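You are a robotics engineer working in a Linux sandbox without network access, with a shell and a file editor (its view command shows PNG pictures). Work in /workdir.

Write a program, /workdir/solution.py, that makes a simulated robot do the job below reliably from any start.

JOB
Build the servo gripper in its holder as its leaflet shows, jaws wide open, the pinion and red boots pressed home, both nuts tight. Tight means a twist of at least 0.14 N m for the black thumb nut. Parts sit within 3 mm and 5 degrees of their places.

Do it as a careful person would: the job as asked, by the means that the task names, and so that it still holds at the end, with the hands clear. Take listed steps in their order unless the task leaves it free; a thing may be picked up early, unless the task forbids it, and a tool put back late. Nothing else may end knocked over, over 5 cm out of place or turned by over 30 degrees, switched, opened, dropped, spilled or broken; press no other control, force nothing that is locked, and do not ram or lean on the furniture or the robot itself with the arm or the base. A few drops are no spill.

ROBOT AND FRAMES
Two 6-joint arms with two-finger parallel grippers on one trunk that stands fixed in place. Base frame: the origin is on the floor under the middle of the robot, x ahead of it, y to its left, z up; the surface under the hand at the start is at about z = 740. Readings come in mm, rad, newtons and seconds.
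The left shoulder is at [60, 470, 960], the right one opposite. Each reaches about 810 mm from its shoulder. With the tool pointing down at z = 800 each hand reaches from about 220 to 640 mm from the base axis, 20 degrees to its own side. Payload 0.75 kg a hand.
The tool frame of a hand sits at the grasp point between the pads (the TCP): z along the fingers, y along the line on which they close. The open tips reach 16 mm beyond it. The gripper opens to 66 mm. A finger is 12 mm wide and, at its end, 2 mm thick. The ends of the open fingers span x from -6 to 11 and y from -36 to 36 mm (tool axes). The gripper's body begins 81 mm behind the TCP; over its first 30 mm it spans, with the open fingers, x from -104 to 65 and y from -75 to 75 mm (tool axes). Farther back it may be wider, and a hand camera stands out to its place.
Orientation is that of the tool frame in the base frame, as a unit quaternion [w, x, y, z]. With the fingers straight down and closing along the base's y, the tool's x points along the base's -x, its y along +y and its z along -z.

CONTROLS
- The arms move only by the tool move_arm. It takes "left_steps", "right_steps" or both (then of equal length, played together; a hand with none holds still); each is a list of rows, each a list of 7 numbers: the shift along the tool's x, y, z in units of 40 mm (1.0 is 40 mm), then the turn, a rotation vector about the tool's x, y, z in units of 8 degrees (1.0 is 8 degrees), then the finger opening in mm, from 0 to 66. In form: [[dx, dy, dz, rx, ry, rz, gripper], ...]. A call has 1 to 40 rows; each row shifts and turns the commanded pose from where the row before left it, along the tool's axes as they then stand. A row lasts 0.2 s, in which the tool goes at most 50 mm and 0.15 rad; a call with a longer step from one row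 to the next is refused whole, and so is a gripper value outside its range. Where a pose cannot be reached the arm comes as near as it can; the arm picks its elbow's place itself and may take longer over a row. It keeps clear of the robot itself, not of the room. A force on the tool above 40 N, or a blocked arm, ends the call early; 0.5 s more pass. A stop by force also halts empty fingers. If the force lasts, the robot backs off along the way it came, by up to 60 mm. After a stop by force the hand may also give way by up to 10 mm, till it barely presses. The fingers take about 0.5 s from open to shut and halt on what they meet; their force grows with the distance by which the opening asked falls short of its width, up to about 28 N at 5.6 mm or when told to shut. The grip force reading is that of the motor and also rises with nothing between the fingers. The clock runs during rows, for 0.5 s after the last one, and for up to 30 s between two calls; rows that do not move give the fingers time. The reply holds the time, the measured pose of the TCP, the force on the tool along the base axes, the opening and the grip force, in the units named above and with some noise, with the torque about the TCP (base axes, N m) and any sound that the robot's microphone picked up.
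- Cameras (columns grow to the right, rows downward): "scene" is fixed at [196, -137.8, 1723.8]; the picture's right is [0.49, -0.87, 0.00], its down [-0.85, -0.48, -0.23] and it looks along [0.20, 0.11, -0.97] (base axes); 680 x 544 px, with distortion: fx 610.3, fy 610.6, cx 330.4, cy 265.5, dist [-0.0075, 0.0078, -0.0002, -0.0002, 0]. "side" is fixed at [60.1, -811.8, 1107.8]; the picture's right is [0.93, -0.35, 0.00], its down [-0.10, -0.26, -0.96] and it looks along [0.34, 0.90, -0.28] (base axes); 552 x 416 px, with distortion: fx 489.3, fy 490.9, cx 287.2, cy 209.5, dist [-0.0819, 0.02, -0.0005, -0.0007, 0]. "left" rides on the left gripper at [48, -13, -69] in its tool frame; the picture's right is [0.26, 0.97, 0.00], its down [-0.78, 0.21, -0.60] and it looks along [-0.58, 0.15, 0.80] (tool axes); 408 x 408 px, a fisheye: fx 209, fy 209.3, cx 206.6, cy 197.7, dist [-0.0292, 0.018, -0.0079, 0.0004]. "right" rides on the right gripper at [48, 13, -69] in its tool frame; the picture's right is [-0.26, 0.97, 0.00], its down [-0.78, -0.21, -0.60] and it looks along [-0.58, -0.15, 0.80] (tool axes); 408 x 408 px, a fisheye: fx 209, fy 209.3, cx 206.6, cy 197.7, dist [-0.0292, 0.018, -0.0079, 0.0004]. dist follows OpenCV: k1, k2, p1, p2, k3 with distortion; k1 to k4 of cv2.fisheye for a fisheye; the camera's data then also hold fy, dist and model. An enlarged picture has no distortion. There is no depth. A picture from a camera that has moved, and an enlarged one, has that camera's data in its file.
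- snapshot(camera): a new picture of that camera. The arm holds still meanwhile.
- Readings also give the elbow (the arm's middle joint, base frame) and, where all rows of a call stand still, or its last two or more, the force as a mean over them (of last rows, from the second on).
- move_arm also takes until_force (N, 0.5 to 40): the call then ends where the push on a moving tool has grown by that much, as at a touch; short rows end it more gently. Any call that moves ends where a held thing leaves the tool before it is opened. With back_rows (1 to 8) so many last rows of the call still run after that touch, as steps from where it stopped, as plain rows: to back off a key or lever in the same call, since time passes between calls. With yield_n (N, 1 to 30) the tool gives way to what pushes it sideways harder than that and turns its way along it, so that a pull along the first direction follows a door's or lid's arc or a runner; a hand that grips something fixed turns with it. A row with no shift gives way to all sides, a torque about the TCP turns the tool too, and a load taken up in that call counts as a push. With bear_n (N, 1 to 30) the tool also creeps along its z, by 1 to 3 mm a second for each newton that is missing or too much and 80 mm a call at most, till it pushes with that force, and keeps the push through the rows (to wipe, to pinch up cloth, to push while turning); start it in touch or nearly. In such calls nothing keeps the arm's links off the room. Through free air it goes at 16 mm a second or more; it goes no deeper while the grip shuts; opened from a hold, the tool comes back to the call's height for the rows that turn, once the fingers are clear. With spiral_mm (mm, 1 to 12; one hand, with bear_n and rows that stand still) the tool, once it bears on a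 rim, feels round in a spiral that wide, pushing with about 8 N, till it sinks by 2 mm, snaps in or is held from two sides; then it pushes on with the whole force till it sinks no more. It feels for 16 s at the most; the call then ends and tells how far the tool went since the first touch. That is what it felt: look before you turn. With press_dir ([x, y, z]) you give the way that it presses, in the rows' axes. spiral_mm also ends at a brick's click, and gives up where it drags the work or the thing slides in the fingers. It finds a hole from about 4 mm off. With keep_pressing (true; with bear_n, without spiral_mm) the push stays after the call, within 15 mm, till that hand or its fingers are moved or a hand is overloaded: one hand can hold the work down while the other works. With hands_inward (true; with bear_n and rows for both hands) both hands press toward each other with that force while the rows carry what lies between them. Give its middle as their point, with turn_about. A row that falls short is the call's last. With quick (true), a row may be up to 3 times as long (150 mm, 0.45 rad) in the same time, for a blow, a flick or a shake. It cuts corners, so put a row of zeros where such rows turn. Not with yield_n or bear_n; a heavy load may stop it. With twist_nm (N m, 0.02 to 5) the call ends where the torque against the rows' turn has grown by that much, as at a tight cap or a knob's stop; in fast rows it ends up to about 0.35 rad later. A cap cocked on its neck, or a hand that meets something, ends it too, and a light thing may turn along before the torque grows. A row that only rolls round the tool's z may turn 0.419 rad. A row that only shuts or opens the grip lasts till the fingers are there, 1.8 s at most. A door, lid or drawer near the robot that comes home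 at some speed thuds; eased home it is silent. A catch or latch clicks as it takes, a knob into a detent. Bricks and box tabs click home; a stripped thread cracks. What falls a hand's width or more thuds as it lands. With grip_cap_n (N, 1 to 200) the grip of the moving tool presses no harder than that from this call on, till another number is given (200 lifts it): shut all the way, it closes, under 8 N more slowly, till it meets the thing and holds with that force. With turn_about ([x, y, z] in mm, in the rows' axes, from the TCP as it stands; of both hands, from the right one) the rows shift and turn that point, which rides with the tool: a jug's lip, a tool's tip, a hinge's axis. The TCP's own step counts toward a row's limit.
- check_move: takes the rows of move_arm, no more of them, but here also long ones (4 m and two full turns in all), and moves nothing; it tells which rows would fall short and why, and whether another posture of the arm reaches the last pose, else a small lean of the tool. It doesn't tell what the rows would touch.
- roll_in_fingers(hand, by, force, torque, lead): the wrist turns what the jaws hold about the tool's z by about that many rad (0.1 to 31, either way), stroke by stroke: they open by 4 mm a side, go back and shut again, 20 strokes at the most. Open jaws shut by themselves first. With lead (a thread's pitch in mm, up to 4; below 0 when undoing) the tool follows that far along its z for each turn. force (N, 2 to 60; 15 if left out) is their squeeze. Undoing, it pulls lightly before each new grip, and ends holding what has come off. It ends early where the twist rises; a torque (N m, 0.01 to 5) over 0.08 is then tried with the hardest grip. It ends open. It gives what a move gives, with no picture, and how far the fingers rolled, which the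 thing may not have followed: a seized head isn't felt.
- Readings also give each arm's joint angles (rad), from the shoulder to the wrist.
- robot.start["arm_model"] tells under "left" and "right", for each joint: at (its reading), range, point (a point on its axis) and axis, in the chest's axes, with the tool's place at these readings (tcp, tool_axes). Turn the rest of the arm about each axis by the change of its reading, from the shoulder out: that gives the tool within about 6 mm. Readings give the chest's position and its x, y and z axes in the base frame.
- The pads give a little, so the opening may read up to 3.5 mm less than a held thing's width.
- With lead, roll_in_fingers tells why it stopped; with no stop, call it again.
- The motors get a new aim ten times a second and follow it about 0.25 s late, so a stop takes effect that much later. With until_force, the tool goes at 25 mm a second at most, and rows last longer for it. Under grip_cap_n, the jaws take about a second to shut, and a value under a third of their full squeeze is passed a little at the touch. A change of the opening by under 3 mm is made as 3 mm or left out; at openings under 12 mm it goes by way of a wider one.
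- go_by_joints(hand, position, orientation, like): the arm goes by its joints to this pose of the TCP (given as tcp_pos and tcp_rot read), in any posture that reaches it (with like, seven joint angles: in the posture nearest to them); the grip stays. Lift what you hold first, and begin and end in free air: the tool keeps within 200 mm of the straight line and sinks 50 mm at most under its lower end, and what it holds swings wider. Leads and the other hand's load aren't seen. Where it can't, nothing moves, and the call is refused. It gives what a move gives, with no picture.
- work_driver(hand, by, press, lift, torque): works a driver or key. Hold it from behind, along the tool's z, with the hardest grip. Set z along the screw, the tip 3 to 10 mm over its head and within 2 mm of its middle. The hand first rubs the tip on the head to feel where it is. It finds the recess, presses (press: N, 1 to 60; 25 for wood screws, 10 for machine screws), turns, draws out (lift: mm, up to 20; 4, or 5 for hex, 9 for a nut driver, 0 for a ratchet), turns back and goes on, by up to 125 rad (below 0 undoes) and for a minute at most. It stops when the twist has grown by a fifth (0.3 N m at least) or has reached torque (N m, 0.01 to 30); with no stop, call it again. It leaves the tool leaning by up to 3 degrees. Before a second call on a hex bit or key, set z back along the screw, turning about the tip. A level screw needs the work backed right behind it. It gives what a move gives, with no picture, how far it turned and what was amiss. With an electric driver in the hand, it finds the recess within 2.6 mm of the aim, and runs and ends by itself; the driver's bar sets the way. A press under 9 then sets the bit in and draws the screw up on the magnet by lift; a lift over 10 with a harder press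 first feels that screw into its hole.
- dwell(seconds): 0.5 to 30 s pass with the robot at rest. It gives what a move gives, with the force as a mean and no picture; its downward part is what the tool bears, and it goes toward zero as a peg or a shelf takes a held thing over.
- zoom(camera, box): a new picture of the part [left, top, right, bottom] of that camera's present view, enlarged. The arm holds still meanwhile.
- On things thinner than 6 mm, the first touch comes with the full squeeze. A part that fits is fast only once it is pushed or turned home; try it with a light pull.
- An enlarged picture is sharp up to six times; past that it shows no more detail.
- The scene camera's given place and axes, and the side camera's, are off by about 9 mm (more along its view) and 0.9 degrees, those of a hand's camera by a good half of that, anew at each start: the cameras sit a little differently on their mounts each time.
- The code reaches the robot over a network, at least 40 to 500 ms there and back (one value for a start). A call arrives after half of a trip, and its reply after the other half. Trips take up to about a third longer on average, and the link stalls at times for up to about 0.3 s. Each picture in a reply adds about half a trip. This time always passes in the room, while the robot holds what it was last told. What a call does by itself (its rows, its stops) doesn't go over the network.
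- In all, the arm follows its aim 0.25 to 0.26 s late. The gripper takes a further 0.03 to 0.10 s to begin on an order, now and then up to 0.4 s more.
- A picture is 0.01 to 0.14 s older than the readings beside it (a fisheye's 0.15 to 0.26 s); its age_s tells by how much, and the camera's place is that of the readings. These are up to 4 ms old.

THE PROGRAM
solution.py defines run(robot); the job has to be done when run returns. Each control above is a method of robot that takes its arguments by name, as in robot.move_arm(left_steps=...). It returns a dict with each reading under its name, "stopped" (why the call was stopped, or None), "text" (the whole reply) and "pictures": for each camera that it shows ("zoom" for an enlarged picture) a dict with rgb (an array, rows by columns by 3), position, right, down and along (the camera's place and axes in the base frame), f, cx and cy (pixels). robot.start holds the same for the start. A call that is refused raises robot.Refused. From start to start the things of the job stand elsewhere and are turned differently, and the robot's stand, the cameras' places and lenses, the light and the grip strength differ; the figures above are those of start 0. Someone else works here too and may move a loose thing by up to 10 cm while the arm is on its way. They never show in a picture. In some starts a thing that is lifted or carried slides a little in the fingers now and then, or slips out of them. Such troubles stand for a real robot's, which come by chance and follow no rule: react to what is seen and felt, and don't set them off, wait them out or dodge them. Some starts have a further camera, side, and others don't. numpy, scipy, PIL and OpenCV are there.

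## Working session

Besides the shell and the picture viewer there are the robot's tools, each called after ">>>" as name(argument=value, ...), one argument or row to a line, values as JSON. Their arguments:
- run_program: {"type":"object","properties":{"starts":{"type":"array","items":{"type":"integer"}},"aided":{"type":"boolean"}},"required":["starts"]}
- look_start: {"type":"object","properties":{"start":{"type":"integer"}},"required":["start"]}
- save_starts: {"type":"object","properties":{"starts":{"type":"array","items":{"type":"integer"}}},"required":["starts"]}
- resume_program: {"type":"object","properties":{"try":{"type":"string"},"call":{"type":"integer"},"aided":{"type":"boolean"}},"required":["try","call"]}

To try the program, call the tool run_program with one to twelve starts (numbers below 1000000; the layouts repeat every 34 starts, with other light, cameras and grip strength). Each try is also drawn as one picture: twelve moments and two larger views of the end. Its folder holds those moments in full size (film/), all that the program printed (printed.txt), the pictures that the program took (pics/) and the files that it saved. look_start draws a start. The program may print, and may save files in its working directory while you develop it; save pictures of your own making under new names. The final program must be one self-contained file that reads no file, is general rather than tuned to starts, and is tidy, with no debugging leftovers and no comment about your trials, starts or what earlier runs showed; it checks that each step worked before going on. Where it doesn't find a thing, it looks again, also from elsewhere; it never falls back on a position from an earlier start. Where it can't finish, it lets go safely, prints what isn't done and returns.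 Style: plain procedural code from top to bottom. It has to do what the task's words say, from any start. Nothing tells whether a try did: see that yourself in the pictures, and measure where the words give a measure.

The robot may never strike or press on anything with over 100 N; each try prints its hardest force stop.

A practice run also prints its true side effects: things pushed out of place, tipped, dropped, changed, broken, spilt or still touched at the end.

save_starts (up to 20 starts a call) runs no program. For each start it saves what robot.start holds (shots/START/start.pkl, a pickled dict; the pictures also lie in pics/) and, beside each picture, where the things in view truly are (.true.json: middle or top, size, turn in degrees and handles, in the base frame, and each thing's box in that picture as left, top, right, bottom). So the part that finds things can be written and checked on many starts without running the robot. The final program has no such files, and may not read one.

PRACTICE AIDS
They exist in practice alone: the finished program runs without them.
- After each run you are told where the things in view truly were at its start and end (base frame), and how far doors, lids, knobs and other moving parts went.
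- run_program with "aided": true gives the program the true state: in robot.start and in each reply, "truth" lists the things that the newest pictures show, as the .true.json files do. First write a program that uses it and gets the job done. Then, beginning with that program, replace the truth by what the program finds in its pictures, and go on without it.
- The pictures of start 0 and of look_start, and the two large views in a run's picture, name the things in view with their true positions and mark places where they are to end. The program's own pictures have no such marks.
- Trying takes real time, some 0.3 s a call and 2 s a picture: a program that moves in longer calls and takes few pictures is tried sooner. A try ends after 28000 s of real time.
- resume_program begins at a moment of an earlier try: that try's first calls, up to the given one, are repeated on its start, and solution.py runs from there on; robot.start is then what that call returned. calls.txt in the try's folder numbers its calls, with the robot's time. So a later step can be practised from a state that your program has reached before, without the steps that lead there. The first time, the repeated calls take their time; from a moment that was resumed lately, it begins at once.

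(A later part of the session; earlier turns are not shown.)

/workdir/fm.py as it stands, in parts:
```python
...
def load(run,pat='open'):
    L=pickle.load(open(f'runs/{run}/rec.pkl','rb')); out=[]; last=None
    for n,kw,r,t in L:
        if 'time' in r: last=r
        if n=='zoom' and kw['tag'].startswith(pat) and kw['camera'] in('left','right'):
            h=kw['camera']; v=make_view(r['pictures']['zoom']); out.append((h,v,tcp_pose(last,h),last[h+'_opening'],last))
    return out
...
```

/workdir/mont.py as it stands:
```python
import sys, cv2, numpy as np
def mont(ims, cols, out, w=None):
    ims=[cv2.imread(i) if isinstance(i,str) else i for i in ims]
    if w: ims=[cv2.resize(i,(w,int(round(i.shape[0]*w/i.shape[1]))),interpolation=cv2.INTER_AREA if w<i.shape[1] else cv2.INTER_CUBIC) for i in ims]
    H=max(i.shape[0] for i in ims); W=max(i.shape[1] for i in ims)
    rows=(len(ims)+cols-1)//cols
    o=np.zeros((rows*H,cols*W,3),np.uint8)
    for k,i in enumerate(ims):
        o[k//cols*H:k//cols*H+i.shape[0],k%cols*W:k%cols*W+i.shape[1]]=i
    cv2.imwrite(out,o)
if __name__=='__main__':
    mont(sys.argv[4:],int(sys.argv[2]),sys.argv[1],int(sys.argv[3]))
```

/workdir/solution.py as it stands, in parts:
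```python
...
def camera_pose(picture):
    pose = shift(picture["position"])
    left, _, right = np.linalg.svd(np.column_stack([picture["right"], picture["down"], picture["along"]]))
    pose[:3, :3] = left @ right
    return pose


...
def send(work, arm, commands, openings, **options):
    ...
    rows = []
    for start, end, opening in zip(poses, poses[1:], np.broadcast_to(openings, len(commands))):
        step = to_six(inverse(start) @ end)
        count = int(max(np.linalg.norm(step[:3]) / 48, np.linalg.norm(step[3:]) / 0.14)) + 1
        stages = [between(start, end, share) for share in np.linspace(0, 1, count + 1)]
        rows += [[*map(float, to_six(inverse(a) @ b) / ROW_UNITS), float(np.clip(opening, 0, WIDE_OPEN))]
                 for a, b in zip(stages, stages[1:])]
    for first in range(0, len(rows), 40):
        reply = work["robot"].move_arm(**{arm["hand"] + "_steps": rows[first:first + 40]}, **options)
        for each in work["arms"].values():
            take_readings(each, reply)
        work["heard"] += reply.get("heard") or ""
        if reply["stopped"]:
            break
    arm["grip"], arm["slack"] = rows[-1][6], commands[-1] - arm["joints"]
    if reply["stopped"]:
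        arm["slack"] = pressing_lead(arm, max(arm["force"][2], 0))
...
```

>>> run_program(
  starts=[509,530,531,532,533,534,535,536,537,538,539,540],
  aided=false,
)

```text
start 509: the program ran to its end; ended at 1822 s after 996 calls; force stops 0; side effects: none; picture: runs/058_start509/film.png
truly, at the start (base frame, mm): gripper servo middle [472.0, 202.0, 761.0], turned 50.0 degrees; guide plate middle [611.0, 182.0, 746.0], turned -75.0 degrees; gripper cover middle [399.0, 174.0, 744.0], turned 180.0 degrees; rack jaw middle [403.0, 45.0, 765.0], turned -10.0 degrees; rack jaw middle [467.0, -103.0, 765.0], turned -119.0 degrees; pinion middle [384.0, -80.0, 752.0], turned -108.0 degrees; finger boot middle [595.0, -109.0, 749.0], turned 179.0 degrees; black thumb nut middle [634.0, 34.0, 748.0], turned 121.0 degrees; finger boot middle [340.0, 37.0, 749.0], turned -104.0 degrees; black thumb nut middle [382.0, -37.0, 748.0], turned -179.0 degrees; battery middle [336.0, -225.0, 747.0], turned -93.0 degrees; battery middle [378.0, -225.0, 747.0], turned -86.0 degrees; yellow gear motor middle [455.0, -225.0, 751.0], turned -90.0 degrees; gripper housing middle [535.0, 45.0, 778.0], turned -90.0 degrees; rover wheel middle [456.0, -305.0, 771.0], turned 0.0 degrees; bumper middle [353.0, -335.0, 749.0], turned -96.0 degrees
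truly, at the end (base frame, mm): gripper servo middle [535.0, 35.0, 769.0], turned -91.0 degrees; guide plate middle [536.0, 45.0, 792.0], turned -90.0 degrees; gripper cover middle [534.0, 45.0, 802.0], turned -90.0 degrees; rack jaw middle [541.0, 30.0, 814.0], turned -89.0 degrees; rack jaw middle [529.0, 60.0, 814.0], turned 90.0 degrees; pinion middle [535.0, 45.0, 798.0], turned -92.0 degrees; finger boot middle [535.0, 85.0, 831.0], turned 91.0 degrees; black thumb nut middle [502.0, 45.0, 814.0], turned 142.0 degrees; finger boot middle [536.0, 5.0, 831.0], turned 91.0 degrees; black thumb nut middle [568.0, 45.0, 814.0], turned 60.0 degrees; spacer sleeve middle [366.0, -470.0, 754.0], turned 90.0 degrees; spacer sleeve middle [360.0, -520.0, 754.0], turned 90.0 degrees; spacer sleeve middle [360.0, -420.0, 754.0], turned 90.0 degrees; bumper middle [353.0, -335.0, 749.0], turned -96.0 degrees; rover wheel middle [456.0, -305.0, 771.0], turned 0.0 degrees; rover chassis middle [530.0, -470.0, 780.0], turned -90.0 degrees
The gripper is built.

start 530: the program ran to its end; ended at 1358 s after 880 calls; force stops 0; side effects: none; picture: runs/058_start530/film.png
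truly, at the start (base frame, mm): gripper servo middle [603.0, -117.0, 761.0], turned 69.0 degrees; guide plate middle [468.0, 82.0, 746.0], turned 27.0 degrees; gripper cover middle [551.0, -212.0, 744.0], turned 138.0 degrees; rack jaw middle [359.0, -107.0, 765.0], turned -52.0 degrees; rack jaw middle [300.0, 19.0, 765.0], turned 14.0 degrees; pinion middle [287.0, -227.0, 752.0], turned 122.0 degrees; finger boot middle [285.0, 109.0, 749.0], turned -29.0 degrees; black thumb nut middle [400.0, -221.0, 748.0], turned 118.0 degrees; finger boot middle [578.0, 7.0, 749.0], turned -160.0 degrees; black thumb nut middle [453.0, -161.0, 748.0], turned -30.0 degrees; gripper housing middle [485.0, -55.0, 778.0], turned -90.0 degrees; yellow gear motor middle [405.0, -325.0, 751.0], turned -90.0 degrees; battery middle [328.0, -325.0, 747.0], turned -86.0 degrees; battery middle [286.0, -325.0, 747.0], turned -93.0 degrees; rover wheel middle [406.0, -405.0, 771.0], turned 0.0 degrees; controller deck middle [546.0, -346.0, 750.0], turned -93.0 degrees
truly, at the end (base frame, mm): gripper servo middle [485.0, -66.0, 769.0], turned -90.0 degrees; guide plate middle [485.0, -55.0, 792.0], turned 90.0 degrees; gripper cover middle [484.0, -56.0, 802.0], turned 90.0 degrees; rack jaw middle [491.0, -70.0, 814.0], turned -90.0 degrees; rack jaw middle [479.0, -40.0, 814.0], turned 90.0 degrees; pinion middle [485.0, -56.0, 798.0], turned -14.0 degrees; finger boot middle [485.0, -95.0, 831.0], turned 90.0 degrees; black thumb nut middle [452.0, -55.0, 814.0], turned 43.0 degrees; finger boot middle [484.0, -15.0, 831.0], turned 90.0 degrees; black thumb nut middle [518.0, -55.0, 814.0], turned 3.0 degrees; bumper middle [303.0, -435.0, 749.0], turned -96.0 degrees; spacer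 sleeve middle [310.0, -520.0, 754.0], turned 90.0 degrees; rover wheel middle [406.0, -405.0, 771.0], turned 0.0 degrees; spacer sleeve middle [316.0, -570.0, 754.0], turned 90.0 degrees; battery middle [286.0, -325.0, 747.0], turned -93.0 degrees; spacer sleeve middle [310.0, -620.0, 754.0], turned 90.0 degrees
The gripper is built.

start 531: the program ran to its end; ended at 1540 s after 864 calls; force stops 0; side effects: none; picture: runs/058_start531/film.png
truly, at the start (base frame, mm): gripper servo middle [530.0, -218.0, 761.0], turned -172.0 degrees; guide plate middle [575.0, 67.0, 746.0], turned 87.0 degrees; gripper cover middle [588.0, -143.0, 744.0], turned -29.0 degrees; rack jaw middle [345.0, -193.0, 765.0], turned -52.0 degrees; rack jaw middle [339.0, -94.0, 765.0], turned 94.0 degrees; pinion middle [388.0, -13.0, 752.0], turned -23.0 degrees; finger boot middle [482.0, 42.0, 749.0], turned -165.0 degrees; black thumb nut middle [391.0, 34.0, 748.0], turned 94.0 degrees; finger boot middle [279.0, -146.0, 749.0], turned 86.0 degrees; black thumb nut middle [432.0, -149.0, 748.0], turned 135.0 degrees; yellow gear motor middle [405.0, -325.0, 751.0], turned -90.0 degrees; gripper housing middle [485.0, -55.0, 778.0], turned -90.0 degrees; rover wheel middle [406.0, -405.0, 771.0], turned 0.0 degrees; battery middle [328.0, -325.0, 747.0], turned -86.0 degrees; battery middle [286.0, -325.0, 747.0], turned -93.0 degrees; bumper middle [303.0, -435.0, 749.0], turned -96.0 degrees
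truly, at the end (base frame, mm): gripper servo middle [485.0, -65.0, 769.0], turned -89.0 degrees; guide plate middle [486.0, -55.0, 792.0], turned 90.0 degrees; gripper cover middle [485.0, -55.0, 802.0], turned -90.0 degrees; rack jaw middle [492.0, -69.0, 814.0], turned -90.0 degrees; rack jaw middle [479.0, -40.0, 814.0], turned 90.0 degrees; pinion middle [485.0, -55.0, 798.0], turned -14.0 degrees; finger boot middle [485.0, -15.0, 831.0], turned 90.0 degrees; black thumb nut middle [452.0, -55.0, 814.0], turned 160.0 degrees; finger boot middle [486.0, -94.0, 831.0], turned -90.0 degrees; black thumb nut middle [518.0, -55.0, 814.0], turned 139.0 degrees; bumper middle [303.0, -435.0, 749.0], turned -96.0 degrees; spacer sleeve middle [310.0, -520.0, 754.0], turned 90.0 degrees; rover wheel middle [406.0, -405.0, 771.0], turned 0.0 degrees; spacer sleeve middle [316.0, -570.0, 754.0], turned 90.0 degrees; spacer sleeve middle [310.0, -620.0, 754.0], turned 90.0 degrees; battery middle [286.0, -325.0, 747.0], turned -93.0 degrees
The gripper is built.

start 532: the program ran to its end; ended at 1311 s after 853 calls; force stops 0; side effects: none; picture: runs/058_start532/film.png
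truly, at the start (base frame, mm): gripper servo middle [431.0, 212.0, 761.0], turned 97.0 degrees; guide plate middle [572.0, 213.0, 746.0], turned -109.0 degrees; gripper cover middle [519.0, -30.0, 744.0], turned -57.0 degrees; rack jaw middle [377.0, -47.0, 765.0], turned 52.0 degrees; rack jaw middle [339.0, 208.0, 765.0], turned 45.0 degrees; pinion middle [480.0, 204.0, 752.0], turned 137.0 degrees; finger boot middle [398.0, 66.0, 749.0], turned -60.0 degrees; black thumb nut middle [335.0, 103.0, 748.0], turned 178.0 degrees; finger boot middle [305.0, -92.0, 749.0], turned -154.0 degrees; black thumb nut middle [585.0, 104.0, 748.0], turned -84.0 degrees; battery middle [328.0, -175.0, 747.0], turned -86.0 degrees; yellow gear motor middle [405.0, -175.0, 751.0], turned -90.0 degrees; battery middle [286.0, -175.0, 747.0], turned -93.0 degrees; rover wheel middle [406.0, -255.0, 771.0], turned 0.0 degrees; gripper housing middle [485.0, 95.0, 778.0], turned -90.0 degrees; bumper middle [303.0, -285.0, 749.0], turned -96.0 degrees
truly, at the end (base frame, mm): gripper servo middle [485.0, 85.0, 769.0], turned -90.0 degrees; guide plate middle [485.0, 95.0, 792.0], turned -90.0 degrees; gripper cover middle [484.0, 95.0, 802.0], turned 90.0 degrees; rack jaw middle [479.0, 110.0, 814.0], turned 91.0 degrees; rack jaw middle [491.0, 81.0, 814.0], turned -89.0 degrees; pinion middle [485.0, 95.0, 798.0], turned 45.0 degrees; finger boot middle [485.0, 135.0, 831.0], turned 91.0 degrees; black thumb nut middle [518.0, 95.0, 814.0], turned 125.0 degrees; finger boot middle [485.0, 56.0, 831.0], turned -89.0 degrees; black thumb nut middle [452.0, 95.0, 814.0], turned -29.0 degrees; spacer sleeve middle [310.0, -470.0, 754.0], turned 90.0 degrees; spacer sleeve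 middle [316.0, -420.0, 754.0], turned 90.0 degrees; spacer sleeve middle [310.0, -370.0, 754.0], turned 90.0 degrees; rover chassis middle [480.0, -420.0, 780.0], turned -90.0 degrees; bumper middle [303.0, -285.0, 749.0], turned -96.0 degrees; rover wheel middle [406.0, -255.0, 771.0], turned 0.0 degrees
The gripper is built.

start 533: the program ran to its end; ended at 1384 s after 951 calls; force stops 0; side effects: none; picture: runs/058_start533/film.png
truly, at the start (base frame, mm): gripper servo middle [569.0, -59.0, 761.0], turned 55.0 degrees; guide plate middle [493.0, 182.0, 746.0], turned -101.0 degrees; gripper cover middle [350.0, -139.0, 744.0], turned 52.0 degrees; rack jaw middle [363.0, -5.0, 765.0], turned 170.0 degrees; rack jaw middle [273.0, 135.0, 765.0], turned -63.0 degrees; pinion middle [447.0, -134.0, 752.0], turned -38.0 degrees; finger boot middle [577.0, 148.0, 749.0], turned -155.0 degrees; black thumb nut middle [307.0, 51.0, 748.0], turned 61.0 degrees; finger boot middle [372.0, 72.0, 749.0], turned -158.0 degrees; black thumb nut middle [404.0, -55.0, 748.0], turned 51.0 degrees; battery middle [328.0, -225.0, 747.0], turned -86.0 degrees; battery middle [286.0, -225.0, 747.0], turned -93.0 degrees; yellow gear motor middle [405.0, -225.0, 751.0], turned -90.0 degrees; rover wheel middle [406.0, -305.0, 771.0], turned 0.0 degrees; bumper middle [303.0, -335.0, 749.0], turned -96.0 degrees; gripper housing middle [485.0, 45.0, 778.0], turned -90.0 degrees
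truly, at the end (base frame, mm): gripper servo middle [485.0, 35.0, 769.0], turned -91.0 degrees; guide plate middle [485.0, 45.0, 792.0], turned -90.0 degrees; gripper cover middle [484.0, 45.0, 802.0], turned 89.0 degrees; rack jaw middle [491.0, 30.0, 814.0], turned -90.0 degrees; rack jaw middle [479.0, 60.0, 814.0], turned 90.0 degrees; pinion middle [485.0, 45.0, 798.0], turned 74.0 degrees; finger boot middle [485.0, 85.0, 831.0], turned 90.0 degrees; black thumb nut middle [518.0, 45.0, 814.0], turned 92.0 degrees; finger boot middle [485.0, 5.0, 831.0], turned -90.0 degrees; black thumb nut middle [452.0, 45.0, 814.0], turned -24.0 degrees; spacer sleeve middle [316.0, -470.0, 754.0], turned 90.0 degrees; spacer sleeve middle [310.0, -420.0, 754.0], turned 90.0 degrees; spacer sleeve middle [310.0, -520.0, 754.0], turned 90.0 degrees; bumper middle [303.0, -335.0, 749.0], turned -96.0 degrees; rover chassis middle [480.0, -470.0, 780.0], turned -90.0 degrees; rover wheel middle [406.0, -305.0, 771.0], turned 0.0 degrees
The gripper is built.

start 534: the program ran to its end; ended at 1293 s after 861 calls; force stops 0; side effects: none; picture: runs/058_start534/film.png
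truly, at the start (base frame, mm): gripper servo middle [485.0, -112.0, 761.0], turned 80.0 degrees; guide plate middle [554.0, 165.0, 746.0], turned -25.0 degrees; gripper cover middle [369.0, -82.0, 744.0], turned -167.0 degrees; rack jaw middle [390.0, 147.0, 765.0], turned 5.0 degrees; rack jaw middle [340.0, 48.0, 765.0], turned 43.0 degrees; pinion middle [277.0, 132.0, 752.0], turned 164.0 degrees; finger boot middle [324.0, 145.0, 749.0], turned -150.0 degrees; black thumb nut middle [296.0, -27.0, 748.0], turned -24.0 degrees; finger boot middle [586.0, -53.0, 749.0], turned -18.0 degrees; black thumb nut middle [575.0, 68.0, 748.0], turned -179.0 degrees; yellow gear motor middle [405.0, -225.0, 751.0], turned -90.0 degrees; battery middle [328.0, -225.0, 747.0], turned -86.0 degrees; gripper housing middle [485.0, 45.0, 778.0], turned -90.0 degrees; rover wheel middle [406.0, -305.0, 771.0], turned 0.0 degrees; battery middle [286.0, -225.0, 747.0], turned -93.0 degrees; bumper middle [303.0, -335.0, 749.0], turned -96.0 degrees
truly, at the end (base frame, mm): gripper servo middle [485.0, 35.0, 769.0], turned -89.0 degrees; guide plate middle [485.0, 45.0, 792.0], turned -90.0 degrees; gripper cover middle [484.0, 45.0, 802.0], turned -90.0 degrees; rack jaw middle [479.0, 61.0, 814.0], turned 90.0 degrees; rack jaw middle [491.0, 31.0, 814.0], turned -90.0 degrees; pinion middle [485.0, 45.0, 798.0], turned -149.0 degrees; finger boot middle [485.0, 6.0, 831.0], turned 90.0 degrees; black thumb nut middle [518.0, 45.0, 814.0], turned 0.0 degrees; finger boot middle [484.0, 86.0, 831.0], turned 90.0 degrees; black thumb nut middle [452.0, 45.0, 814.0], turned -95.0 degrees; spacer sleeve middle [316.0, -470.0, 754.0], turned 90.0 degrees; spacer sleeve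 middle [310.0, -520.0, 754.0], turned 90.0 degrees; spacer sleeve middle [310.0, -420.0, 754.0], turned 90.0 degrees; bumper middle [303.0, -335.0, 749.0], turned -96.0 degrees; rover chassis middle [480.0, -470.0, 780.0], turned -90.0 degrees; rover wheel middle [406.0, -305.0, 771.0], turned 0.0 degrees
The gripper is built.

start 535: the program ran to its end; ended at 1374 s after 840 calls; force stops 0; side effects: none; picture: runs/058_start535/film.png
truly, at the start (base frame, mm): gripper servo middle [410.0, 102.0, 761.0], turned -72.0 degrees; guide plate middle [532.0, 234.0, 746.0], turned 11.0 degrees; gripper cover middle [351.0, 12.0, 744.0], turned 61.0 degrees; rack jaw middle [421.0, 256.0, 765.0], turned -71.0 degrees; rack jaw middle [288.0, 168.0, 765.0], turned 37.0 degrees; pinion middle [389.0, -101.0, 752.0], turned 17.0 degrees; finger boot middle [446.0, -114.0, 749.0], turned -144.0 degrees; black thumb nut middle [387.0, 183.0, 748.0], turned 170.0 degrees; finger boot middle [362.0, 103.0, 749.0], turned 74.0 degrees; black thumb nut middle [346.0, 255.0, 748.0], turned 151.0 degrees; gripper housing middle [485.0, 95.0, 778.0], turned -90.0 degrees; battery middle [328.0, -175.0, 747.0], turned -86.0 degrees; battery middle [286.0, -175.0, 747.0], turned -93.0 degrees; yellow gear motor middle [405.0, -175.0, 751.0], turned -90.0 degrees; rover wheel middle [406.0, -255.0, 771.0], turned 0.0 degrees; bumper middle [303.0, -285.0, 749.0], turned -96.0 degrees
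truly, at the end (base frame, mm): gripper servo middle [485.0, 84.0, 769.0], turned -90.0 degrees; guide plate middle [485.0, 95.0, 792.0], turned 90.0 degrees; gripper cover middle [484.0, 94.0, 802.0], turned 90.0 degrees; rack jaw middle [492.0, 80.0, 814.0], turned -90.0 degrees; rack jaw middle [479.0, 110.0, 814.0], turned 90.0 degrees; pinion middle [485.0, 94.0, 798.0], turned -30.0 degrees; finger boot middle [485.0, 135.0, 831.0], turned 90.0 degrees; black thumb nut middle [518.0, 95.0, 814.0], turned 117.0 degrees; finger boot middle [486.0, 55.0, 831.0], turned 90.0 degrees; black thumb nut middle [452.0, 95.0, 814.0], turned 140.0 degrees; spacer sleeve middle [310.0, -470.0, 754.0], turned 90.0 degrees; spacer sleeve middle [316.0, -420.0, 754.0], turned 90.0 degrees; spacer sleeve middle [310.0, -370.0, 754.0], turned 90.0 degrees; rover chassis middle [480.0, -420.0, 780.0], turned -90.0 degrees; bumper middle [303.0, -285.0, 749.0], turned -96.0 degrees; rover wheel middle [406.0, -255.0, 771.0], turned 0.0 degrees
The gripper is built.

start 536: the program ran to its end; ended at 1795 s after 1122 calls; force stops 0; side effects: none; picture: runs/058_start536/film.png
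truly, at the start (base frame, mm): gripper servo middle [632.0, -167.0, 761.0], turned -170.0 degrees; guide plate middle [522.0, 118.0, 746.0], turned -80.0 degrees; gripper cover middle [432.0, -108.0, 744.0], turned -115.0 degrees; rack jaw middle [320.0, 47.0, 765.0], turned 159.0 degrees; rack jaw middle [336.0, -85.0, 765.0], turned -80.0 degrees; pinion middle [396.0, 16.0, 752.0], turned 86.0 degrees; finger boot middle [345.0, 127.0, 749.0], turned -165.0 degrees; black thumb nut middle [604.0, -99.0, 748.0], turned 170.0 degrees; finger boot middle [338.0, -169.0, 749.0], turned -139.0 degrees; black thumb nut middle [628.0, 15.0, 748.0], turned -116.0 degrees; battery middle [336.0, -275.0, 747.0], turned -93.0 degrees; battery middle [378.0, -275.0, 747.0], turned -86.0 degrees; gripper housing middle [535.0, -5.0, 778.0], turned -90.0 degrees; yellow gear motor middle [455.0, -275.0, 751.0], turned -90.0 degrees; rover wheel middle [456.0, -355.0, 771.0], turned 0.0 degrees; bumper middle [353.0, -385.0, 749.0], turned -96.0 degrees
truly, at the end (base frame, mm): gripper servo middle [535.0, -15.0, 769.0], turned -90.0 degrees; guide plate middle [535.0, -5.0, 792.0], turned -90.0 degrees; gripper cover middle [534.0, -5.0, 802.0], turned -90.0 degrees; rack jaw middle [529.0, 10.0, 814.0], turned 90.0 degrees; rack jaw middle [540.0, -20.0, 814.0], turned -90.0 degrees; pinion middle [535.0, -5.0, 798.0], turned 29.0 degrees; finger boot middle [535.0, 35.0, 831.0], turned 90.0 degrees; black thumb nut middle [502.0, -5.0, 814.0], turned 130.0 degrees; finger boot middle [534.0, -45.0, 831.0], turned -91.0 degrees; black thumb nut middle [568.0, -5.0, 814.0], turned 120.0 degrees; spacer sleeve middle [360.0, -470.0, 754.0], turned 90.0 degrees; spacer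 sleeve middle [366.0, -520.0, 754.0], turned 90.0 degrees; bumper middle [353.0, -385.0, 749.0], turned -96.0 degrees; spacer sleeve middle [360.0, -570.0, 754.0], turned 90.0 degrees; rover wheel middle [456.0, -355.0, 771.0], turned 0.0 degrees; battery middle [336.0, -275.0, 747.0], turned -93.0 degrees
The gripper is built.

start 537: the program ran to its end; ended at 1696 s after 1030 calls; force stops 0; side effects: none; picture: runs/058_start537/film.png
truly, at the start (base frame, mm): gripper servo middle [524.0, -99.0, 761.0], turned 71.0 degrees; guide plate middle [556.0, 158.0, 746.0], turned -11.0 degrees; gripper cover middle [374.0, -111.0, 744.0], turned 167.0 degrees; rack jaw middle [401.0, 183.0, 765.0], turned 114.0 degrees; rack jaw middle [333.0, 61.0, 765.0], turned 81.0 degrees; pinion middle [277.0, -53.0, 752.0], turned -141.0 degrees; finger boot middle [275.0, 151.0, 749.0], turned 112.0 degrees; black thumb nut middle [343.0, 180.0, 748.0], turned -37.0 degrees; finger boot middle [474.0, -92.0, 749.0], turned 111.0 degrees; black thumb nut middle [600.0, -134.0, 748.0], turned 156.0 degrees; battery middle [328.0, -225.0, 747.0], turned -86.0 degrees; battery middle [286.0, -225.0, 747.0], turned -93.0 degrees; yellow gear motor middle [405.0, -225.0, 751.0], turned -90.0 degrees; rover wheel middle [406.0, -305.0, 771.0], turned 0.0 degrees; gripper housing middle [485.0, 45.0, 778.0], turned -90.0 degrees; bumper middle [303.0, -335.0, 749.0], turned -96.0 degrees
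truly, at the end (base frame, mm): gripper servo middle [486.0, 35.0, 769.0], turned -90.0 degrees; guide plate middle [486.0, 45.0, 792.0], turned -90.0 degrees; gripper cover middle [485.0, 45.0, 802.0], turned -90.0 degrees; rack jaw middle [480.0, 60.0, 814.0], turned 90.0 degrees; rack jaw middle [492.0, 30.0, 814.0], turned -90.0 degrees; pinion middle [486.0, 45.0, 798.0], turned -45.0 degrees; finger boot middle [486.0, 5.0, 831.0], turned -91.0 degrees; black thumb nut middle [518.0, 45.0, 814.0], turned -173.0 degrees; finger boot middle [486.0, 85.0, 831.0], turned 90.0 degrees; black thumb nut middle [452.0, 45.0, 814.0], turned -169.0 degrees; spacer sleeve middle [316.0, -470.0, 754.0], turned 90.0 degrees; spacer sleeve middle [310.0, -520.0, 754.0], turned 90.0 degrees; spacer sleeve middle [310.0, -420.0, 754.0], turned 90.0 degrees; bumper middle [303.0, -335.0, 749.0], turned -96.0 degrees; rover chassis middle [480.0, -470.0, 780.0], turned -90.0 degrees; rover wheel middle [406.0, -305.0, 771.0], turned 0.0 degrees
The gripper is built.

start 538: the program ran to its end; ended at 1534 s after 1047 calls; force stops 0; side effects: none; picture: runs/058_start538/film.png
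truly, at the start (base frame, mm): gripper servo middle [584.0, -175.0, 761.0], turned 54.0 degrees; guide plate middle [547.0, 135.0, 746.0], turned -10.0 degrees; gripper cover middle [437.0, -89.0, 744.0], turned -89.0 degrees; rack jaw middle [410.0, 22.0, 765.0], turned -156.0 degrees; rack jaw middle [325.0, 5.0, 765.0], turned 16.0 degrees; pinion middle [627.0, -36.0, 752.0], turned -167.0 degrees; finger boot middle [432.0, 131.0, 749.0], turned -174.0 degrees; black thumb nut middle [646.0, -93.0, 748.0], turned 94.0 degrees; finger boot middle [318.0, 156.0, 749.0], turned -127.0 degrees; black thumb nut middle [585.0, -99.0, 748.0], turned 35.0 degrees; battery middle [336.0, -275.0, 747.0], turned -93.0 degrees; battery middle [378.0, -275.0, 747.0], turned -86.0 degrees; gripper housing middle [535.0, -5.0, 778.0], turned -90.0 degrees; yellow gear motor middle [455.0, -275.0, 751.0], turned -90.0 degrees; bumper middle [353.0, -385.0, 749.0], turned -96.0 degrees; rover wheel middle [456.0, -355.0, 771.0], turned 0.0 degrees
truly, at the end (base frame, mm): gripper servo middle [535.0, -15.0, 769.0], turned -90.0 degrees; guide plate middle [535.0, -5.0, 792.0], turned -90.0 degrees; gripper cover middle [534.0, -4.0, 802.0], turned -90.0 degrees; rack jaw middle [529.0, 10.0, 814.0], turned 90.0 degrees; rack jaw middle [541.0, -19.0, 814.0], turned -90.0 degrees; pinion middle [535.0, -5.0, 798.0], turned 165.0 degrees; finger boot middle [535.0, 35.0, 831.0], turned 90.0 degrees; black thumb nut middle [502.0, -5.0, 814.0], turned 51.0 degrees; finger boot middle [535.0, -44.0, 831.0], turned 90.0 degrees; black thumb nut middle [568.0, -5.0, 814.0], turned -46.0 degrees; spacer sleeve middle [360.0, -470.0, 754.0], turned 90.0 degrees; spacer sleeve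 middle [366.0, -520.0, 754.0], turned 90.0 degrees; bumper middle [353.0, -385.0, 749.0], turned -96.0 degrees; spacer sleeve middle [360.0, -570.0, 754.0], turned 90.0 degrees; rover wheel middle [456.0, -355.0, 771.0], turned 0.0 degrees; battery middle [336.0, -275.0, 747.0], turned -93.0 degrees
The gripper is built.

start 539: the program ran to its end; ended at 1451 s after 864 calls; force stops 0; side effects: none; picture: runs/058_start539/film.png
truly, at the start (base frame, mm): gripper servo middle [290.0, -248.0, 761.0], turned 162.0 degrees; guide plate middle [506.0, 92.0, 746.0], turned 95.0 degrees; gripper cover middle [374.0, -187.0, 744.0], turned 88.0 degrees; rack jaw middle [368.0, 69.0, 765.0], turned -143.0 degrees; rack jaw middle [339.0, -94.0, 765.0], turned 9.0 degrees; pinion middle [592.0, 92.0, 752.0], turned 47.0 degrees; finger boot middle [538.0, -152.0, 749.0], turned 180.0 degrees; black thumb nut middle [476.0, -158.0, 748.0], turned -102.0 degrees; finger boot middle [309.0, -19.0, 749.0], turned 121.0 degrees; black thumb nut middle [373.0, -22.0, 748.0], turned -68.0 degrees; gripper housing middle [485.0, -55.0, 778.0], turned -90.0 degrees; rover wheel middle [406.0, -405.0, 771.0], turned 0.0 degrees; yellow gear motor middle [405.0, -325.0, 751.0], turned -90.0 degrees; bumper middle [303.0, -435.0, 749.0], turned -96.0 degrees; battery middle [328.0, -325.0, 747.0], turned -86.0 degrees; battery middle [286.0, -325.0, 747.0], turned -93.0 degrees
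truly, at the end (base frame, mm): gripper servo middle [486.0, -65.0, 769.0], turned -89.0 degrees; guide plate middle [486.0, -54.0, 792.0], turned 90.0 degrees; gripper cover middle [485.0, -55.0, 802.0], turned 90.0 degrees; rack jaw middle [479.0, -40.0, 814.0], turned 90.0 degrees; rack jaw middle [491.0, -70.0, 814.0], turned -90.0 degrees; pinion middle [485.0, -55.0, 798.0], turned 0.0 degrees; finger boot middle [486.0, -15.0, 833.0], turned 90.0 degrees; black thumb nut middle [452.0, -55.0, 814.0], turned -72.0 degrees; finger boot middle [485.0, -95.0, 831.0], turned -89.0 degrees; black thumb nut middle [518.0, -55.0, 814.0], turned -109.0 degrees; spacer sleeve middle [310.0, -520.0, 754.0], turned 90.0 degrees; bumper middle [303.0, -435.0, 749.0], turned -96.0 degrees; rover wheel middle [406.0, -405.0, 771.0], turned 0.0 degrees; spacer sleeve middle [316.0, -570.0, 754.0], turned 90.0 degrees; spacer sleeve middle [310.0, -620.0, 754.0], turned 90.0 degrees; battery middle [286.0, -325.0, 747.0], turned -93.0 degrees
The gripper is built.

start 540: the program ran to its end; ended at 1455 s after 985 calls; force stops 0; side effects: none; picture: runs/058_start540/film.png
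truly, at the start (base frame, mm): gripper servo middle [583.0, 43.0, 761.0], turned -104.0 degrees; guide plate middle [499.0, 180.0, 746.0], turned -82.0 degrees; gripper cover middle [470.0, -133.0, 744.0], turned -74.0 degrees; rack jaw middle [367.0, 79.0, 765.0], turned -73.0 degrees; rack jaw middle [405.0, 180.0, 765.0], turned 66.0 degrees; pinion middle [327.0, 9.0, 752.0], turned -20.0 degrees; finger boot middle [311.0, -79.0, 749.0], turned 59.0 degrees; black thumb nut middle [285.0, 31.0, 748.0], turned -87.0 degrees; finger boot middle [554.0, -71.0, 749.0], turned 166.0 degrees; black thumb nut middle [342.0, 197.0, 748.0], turned 159.0 degrees; battery middle [328.0, -225.0, 747.0], turned -86.0 degrees; battery middle [286.0, -225.0, 747.0], turned -93.0 degrees; gripper housing middle [485.0, 45.0, 778.0], turned -90.0 degrees; yellow gear motor middle [405.0, -225.0, 751.0], turned -90.0 degrees; rover wheel middle [406.0, -305.0, 771.0], turned 0.0 degrees; bumper middle [303.0, -335.0, 749.0], turned -96.0 degrees
truly, at the end (base frame, mm): gripper servo middle [485.0, 35.0, 769.0], turned -90.0 degrees; guide plate middle [485.0, 45.0, 792.0], turned -90.0 degrees; gripper cover middle [484.0, 45.0, 802.0], turned -91.0 degrees; rack jaw middle [479.0, 60.0, 814.0], turned 90.0 degrees; rack jaw middle [491.0, 31.0, 814.0], turned -90.0 degrees; pinion middle [485.0, 45.0, 798.0], turned -75.0 degrees; finger boot middle [485.0, 6.0, 831.0], turned -89.0 degrees; black thumb nut middle [452.0, 45.0, 814.0], turned 159.0 degrees; finger boot middle [485.0, 85.0, 831.0], turned 90.0 degrees; black thumb nut middle [518.0, 45.0, 814.0], turned 44.0 degrees; spacer sleeve middle [316.0, -470.0, 754.0], turned 90.0 degrees; spacer sleeve middle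 [310.0, -420.0, 754.0], turned 90.0 degrees; spacer sleeve middle [310.0, -520.0, 754.0], turned 90.0 degrees; bumper middle [303.0, -335.0, 749.0], turned -96.0 degrees; rover chassis middle [480.0, -470.0, 780.0], turned -90.0 degrees; rover wheel middle [406.0, -305.0, 771.0], turned 0.0 degrees
The gripper is built.
```

```bash
cd /workdir && cmp solution.py runs/058_start540/solution.py && echo same && cat runs/058_start*/printed.txt | sort | uniq -c; python3 - <<'EOF'
import glob,cv2,json,numpy as np
from mont import mont
ends=[];ims=[]
for d in sorted(glob.glob('runs/058_start*')):
    if not d[-3:].isdigit(): continue
    Z=sorted(glob.glob(f'{d}/pics/*_zoom.png'),key=lambda f:int(f.split('/')[-1].split('_')[0]))
    C=[l.split() for l in open(f'{d}/calls.txt')]
    zc=[c for c in C if c[3]=='zoom']; pic=dict(zip([c[0] for c in zc],Z))
    def tile(f,t,w=250):
        im=cv2.imread(f); im=(255*(im/255)**.75).astype(np.uint8); s=w/max(im.shape[:2]); im=cv2.resize(im,None,fx=s,fy=s,interpolation=cv2.INTER_AREA)
        cv2.putText(im,t,(3,14),0,.5,(0,255,255),1); return im
    ends.append(tile(Z[-2],d[-3:],370))
    hits=[]
    # a close scene picture, then move, hand picture, move, hand picture: a search for a lost part
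    for i in range(5,len(C)-4):
        if [c[3] for c in C[i:i+5]]==['zoom','move_arm','zoom','move_arm','zoom'] and int(C[i][0])>75:
            j=json.load(open(pic[C[i][0]].replace('.png','.json')))
            k=json.load(open(pic[C[i+2][0]].replace('.png','.json')))
            m=json.load(open(pic[C[i+4][0]].replace('.png','.json')))
            if j['position'][2]>1500 and k['position'][2]<1200 and m['position'][2]<1200 and float(C[i+1][1])-float(C[i][1])>6 and np.linalg.norm(np.array(k['position'])-m['position'])>60:
                hits.append(C[i][0]); ims.append(tile(pic[C[i][0]],d[-3:]+' call '+C[i][0]))
    print(d,hits)
mont(ends,4,'v/a.png'); mont(ims[:30],6,'v/b.png')
EOF
```

```text
same
     12 The gripper is built.
runs/058_start509 ['80', '100', '928']
runs/058_start530 ['149', '812']
runs/058_start531 []
runs/058_start532 ['566']
runs/058_start533 []
runs/058_start534 []
runs/058_start535 ['266']
runs/058_start536 ['80', '205']
runs/058_start537 ['387', '823']
runs/058_start538 []
runs/058_start539 []
runs/058_start540 ['623']
```

View /workdir/v/a.png

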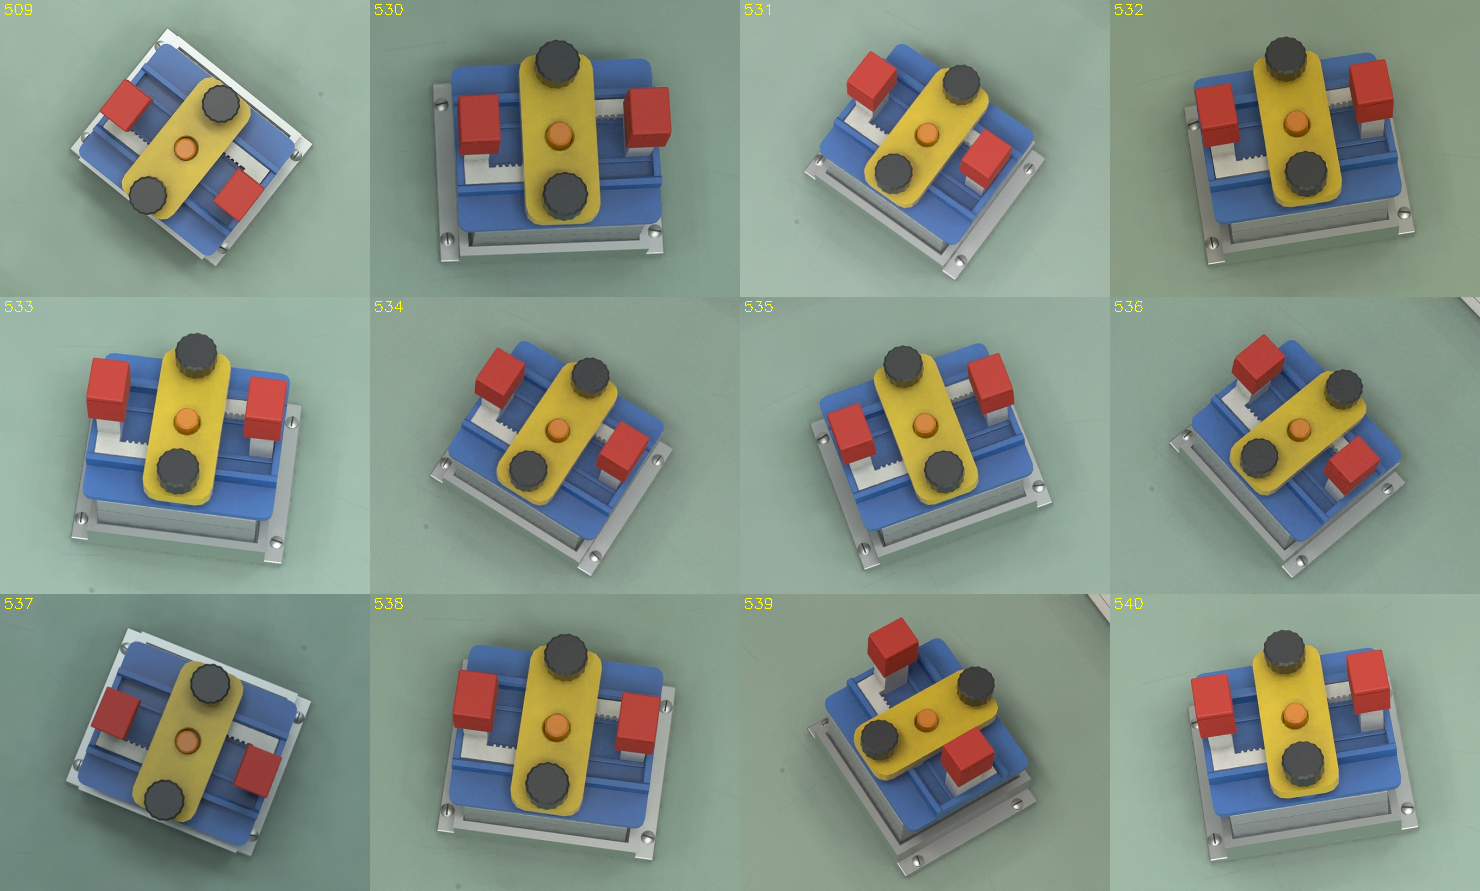

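View /workdir/v/b.png

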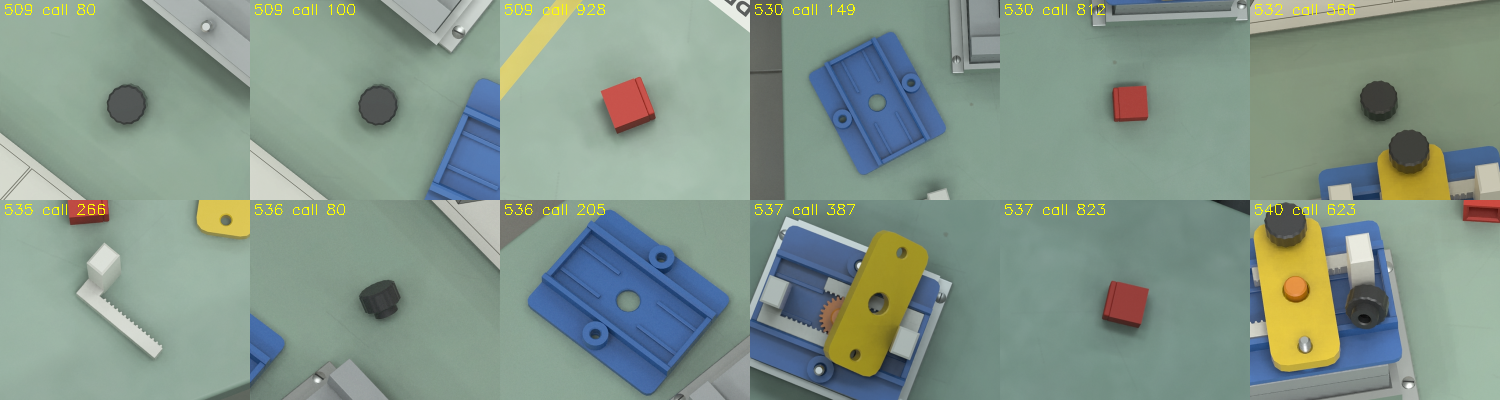

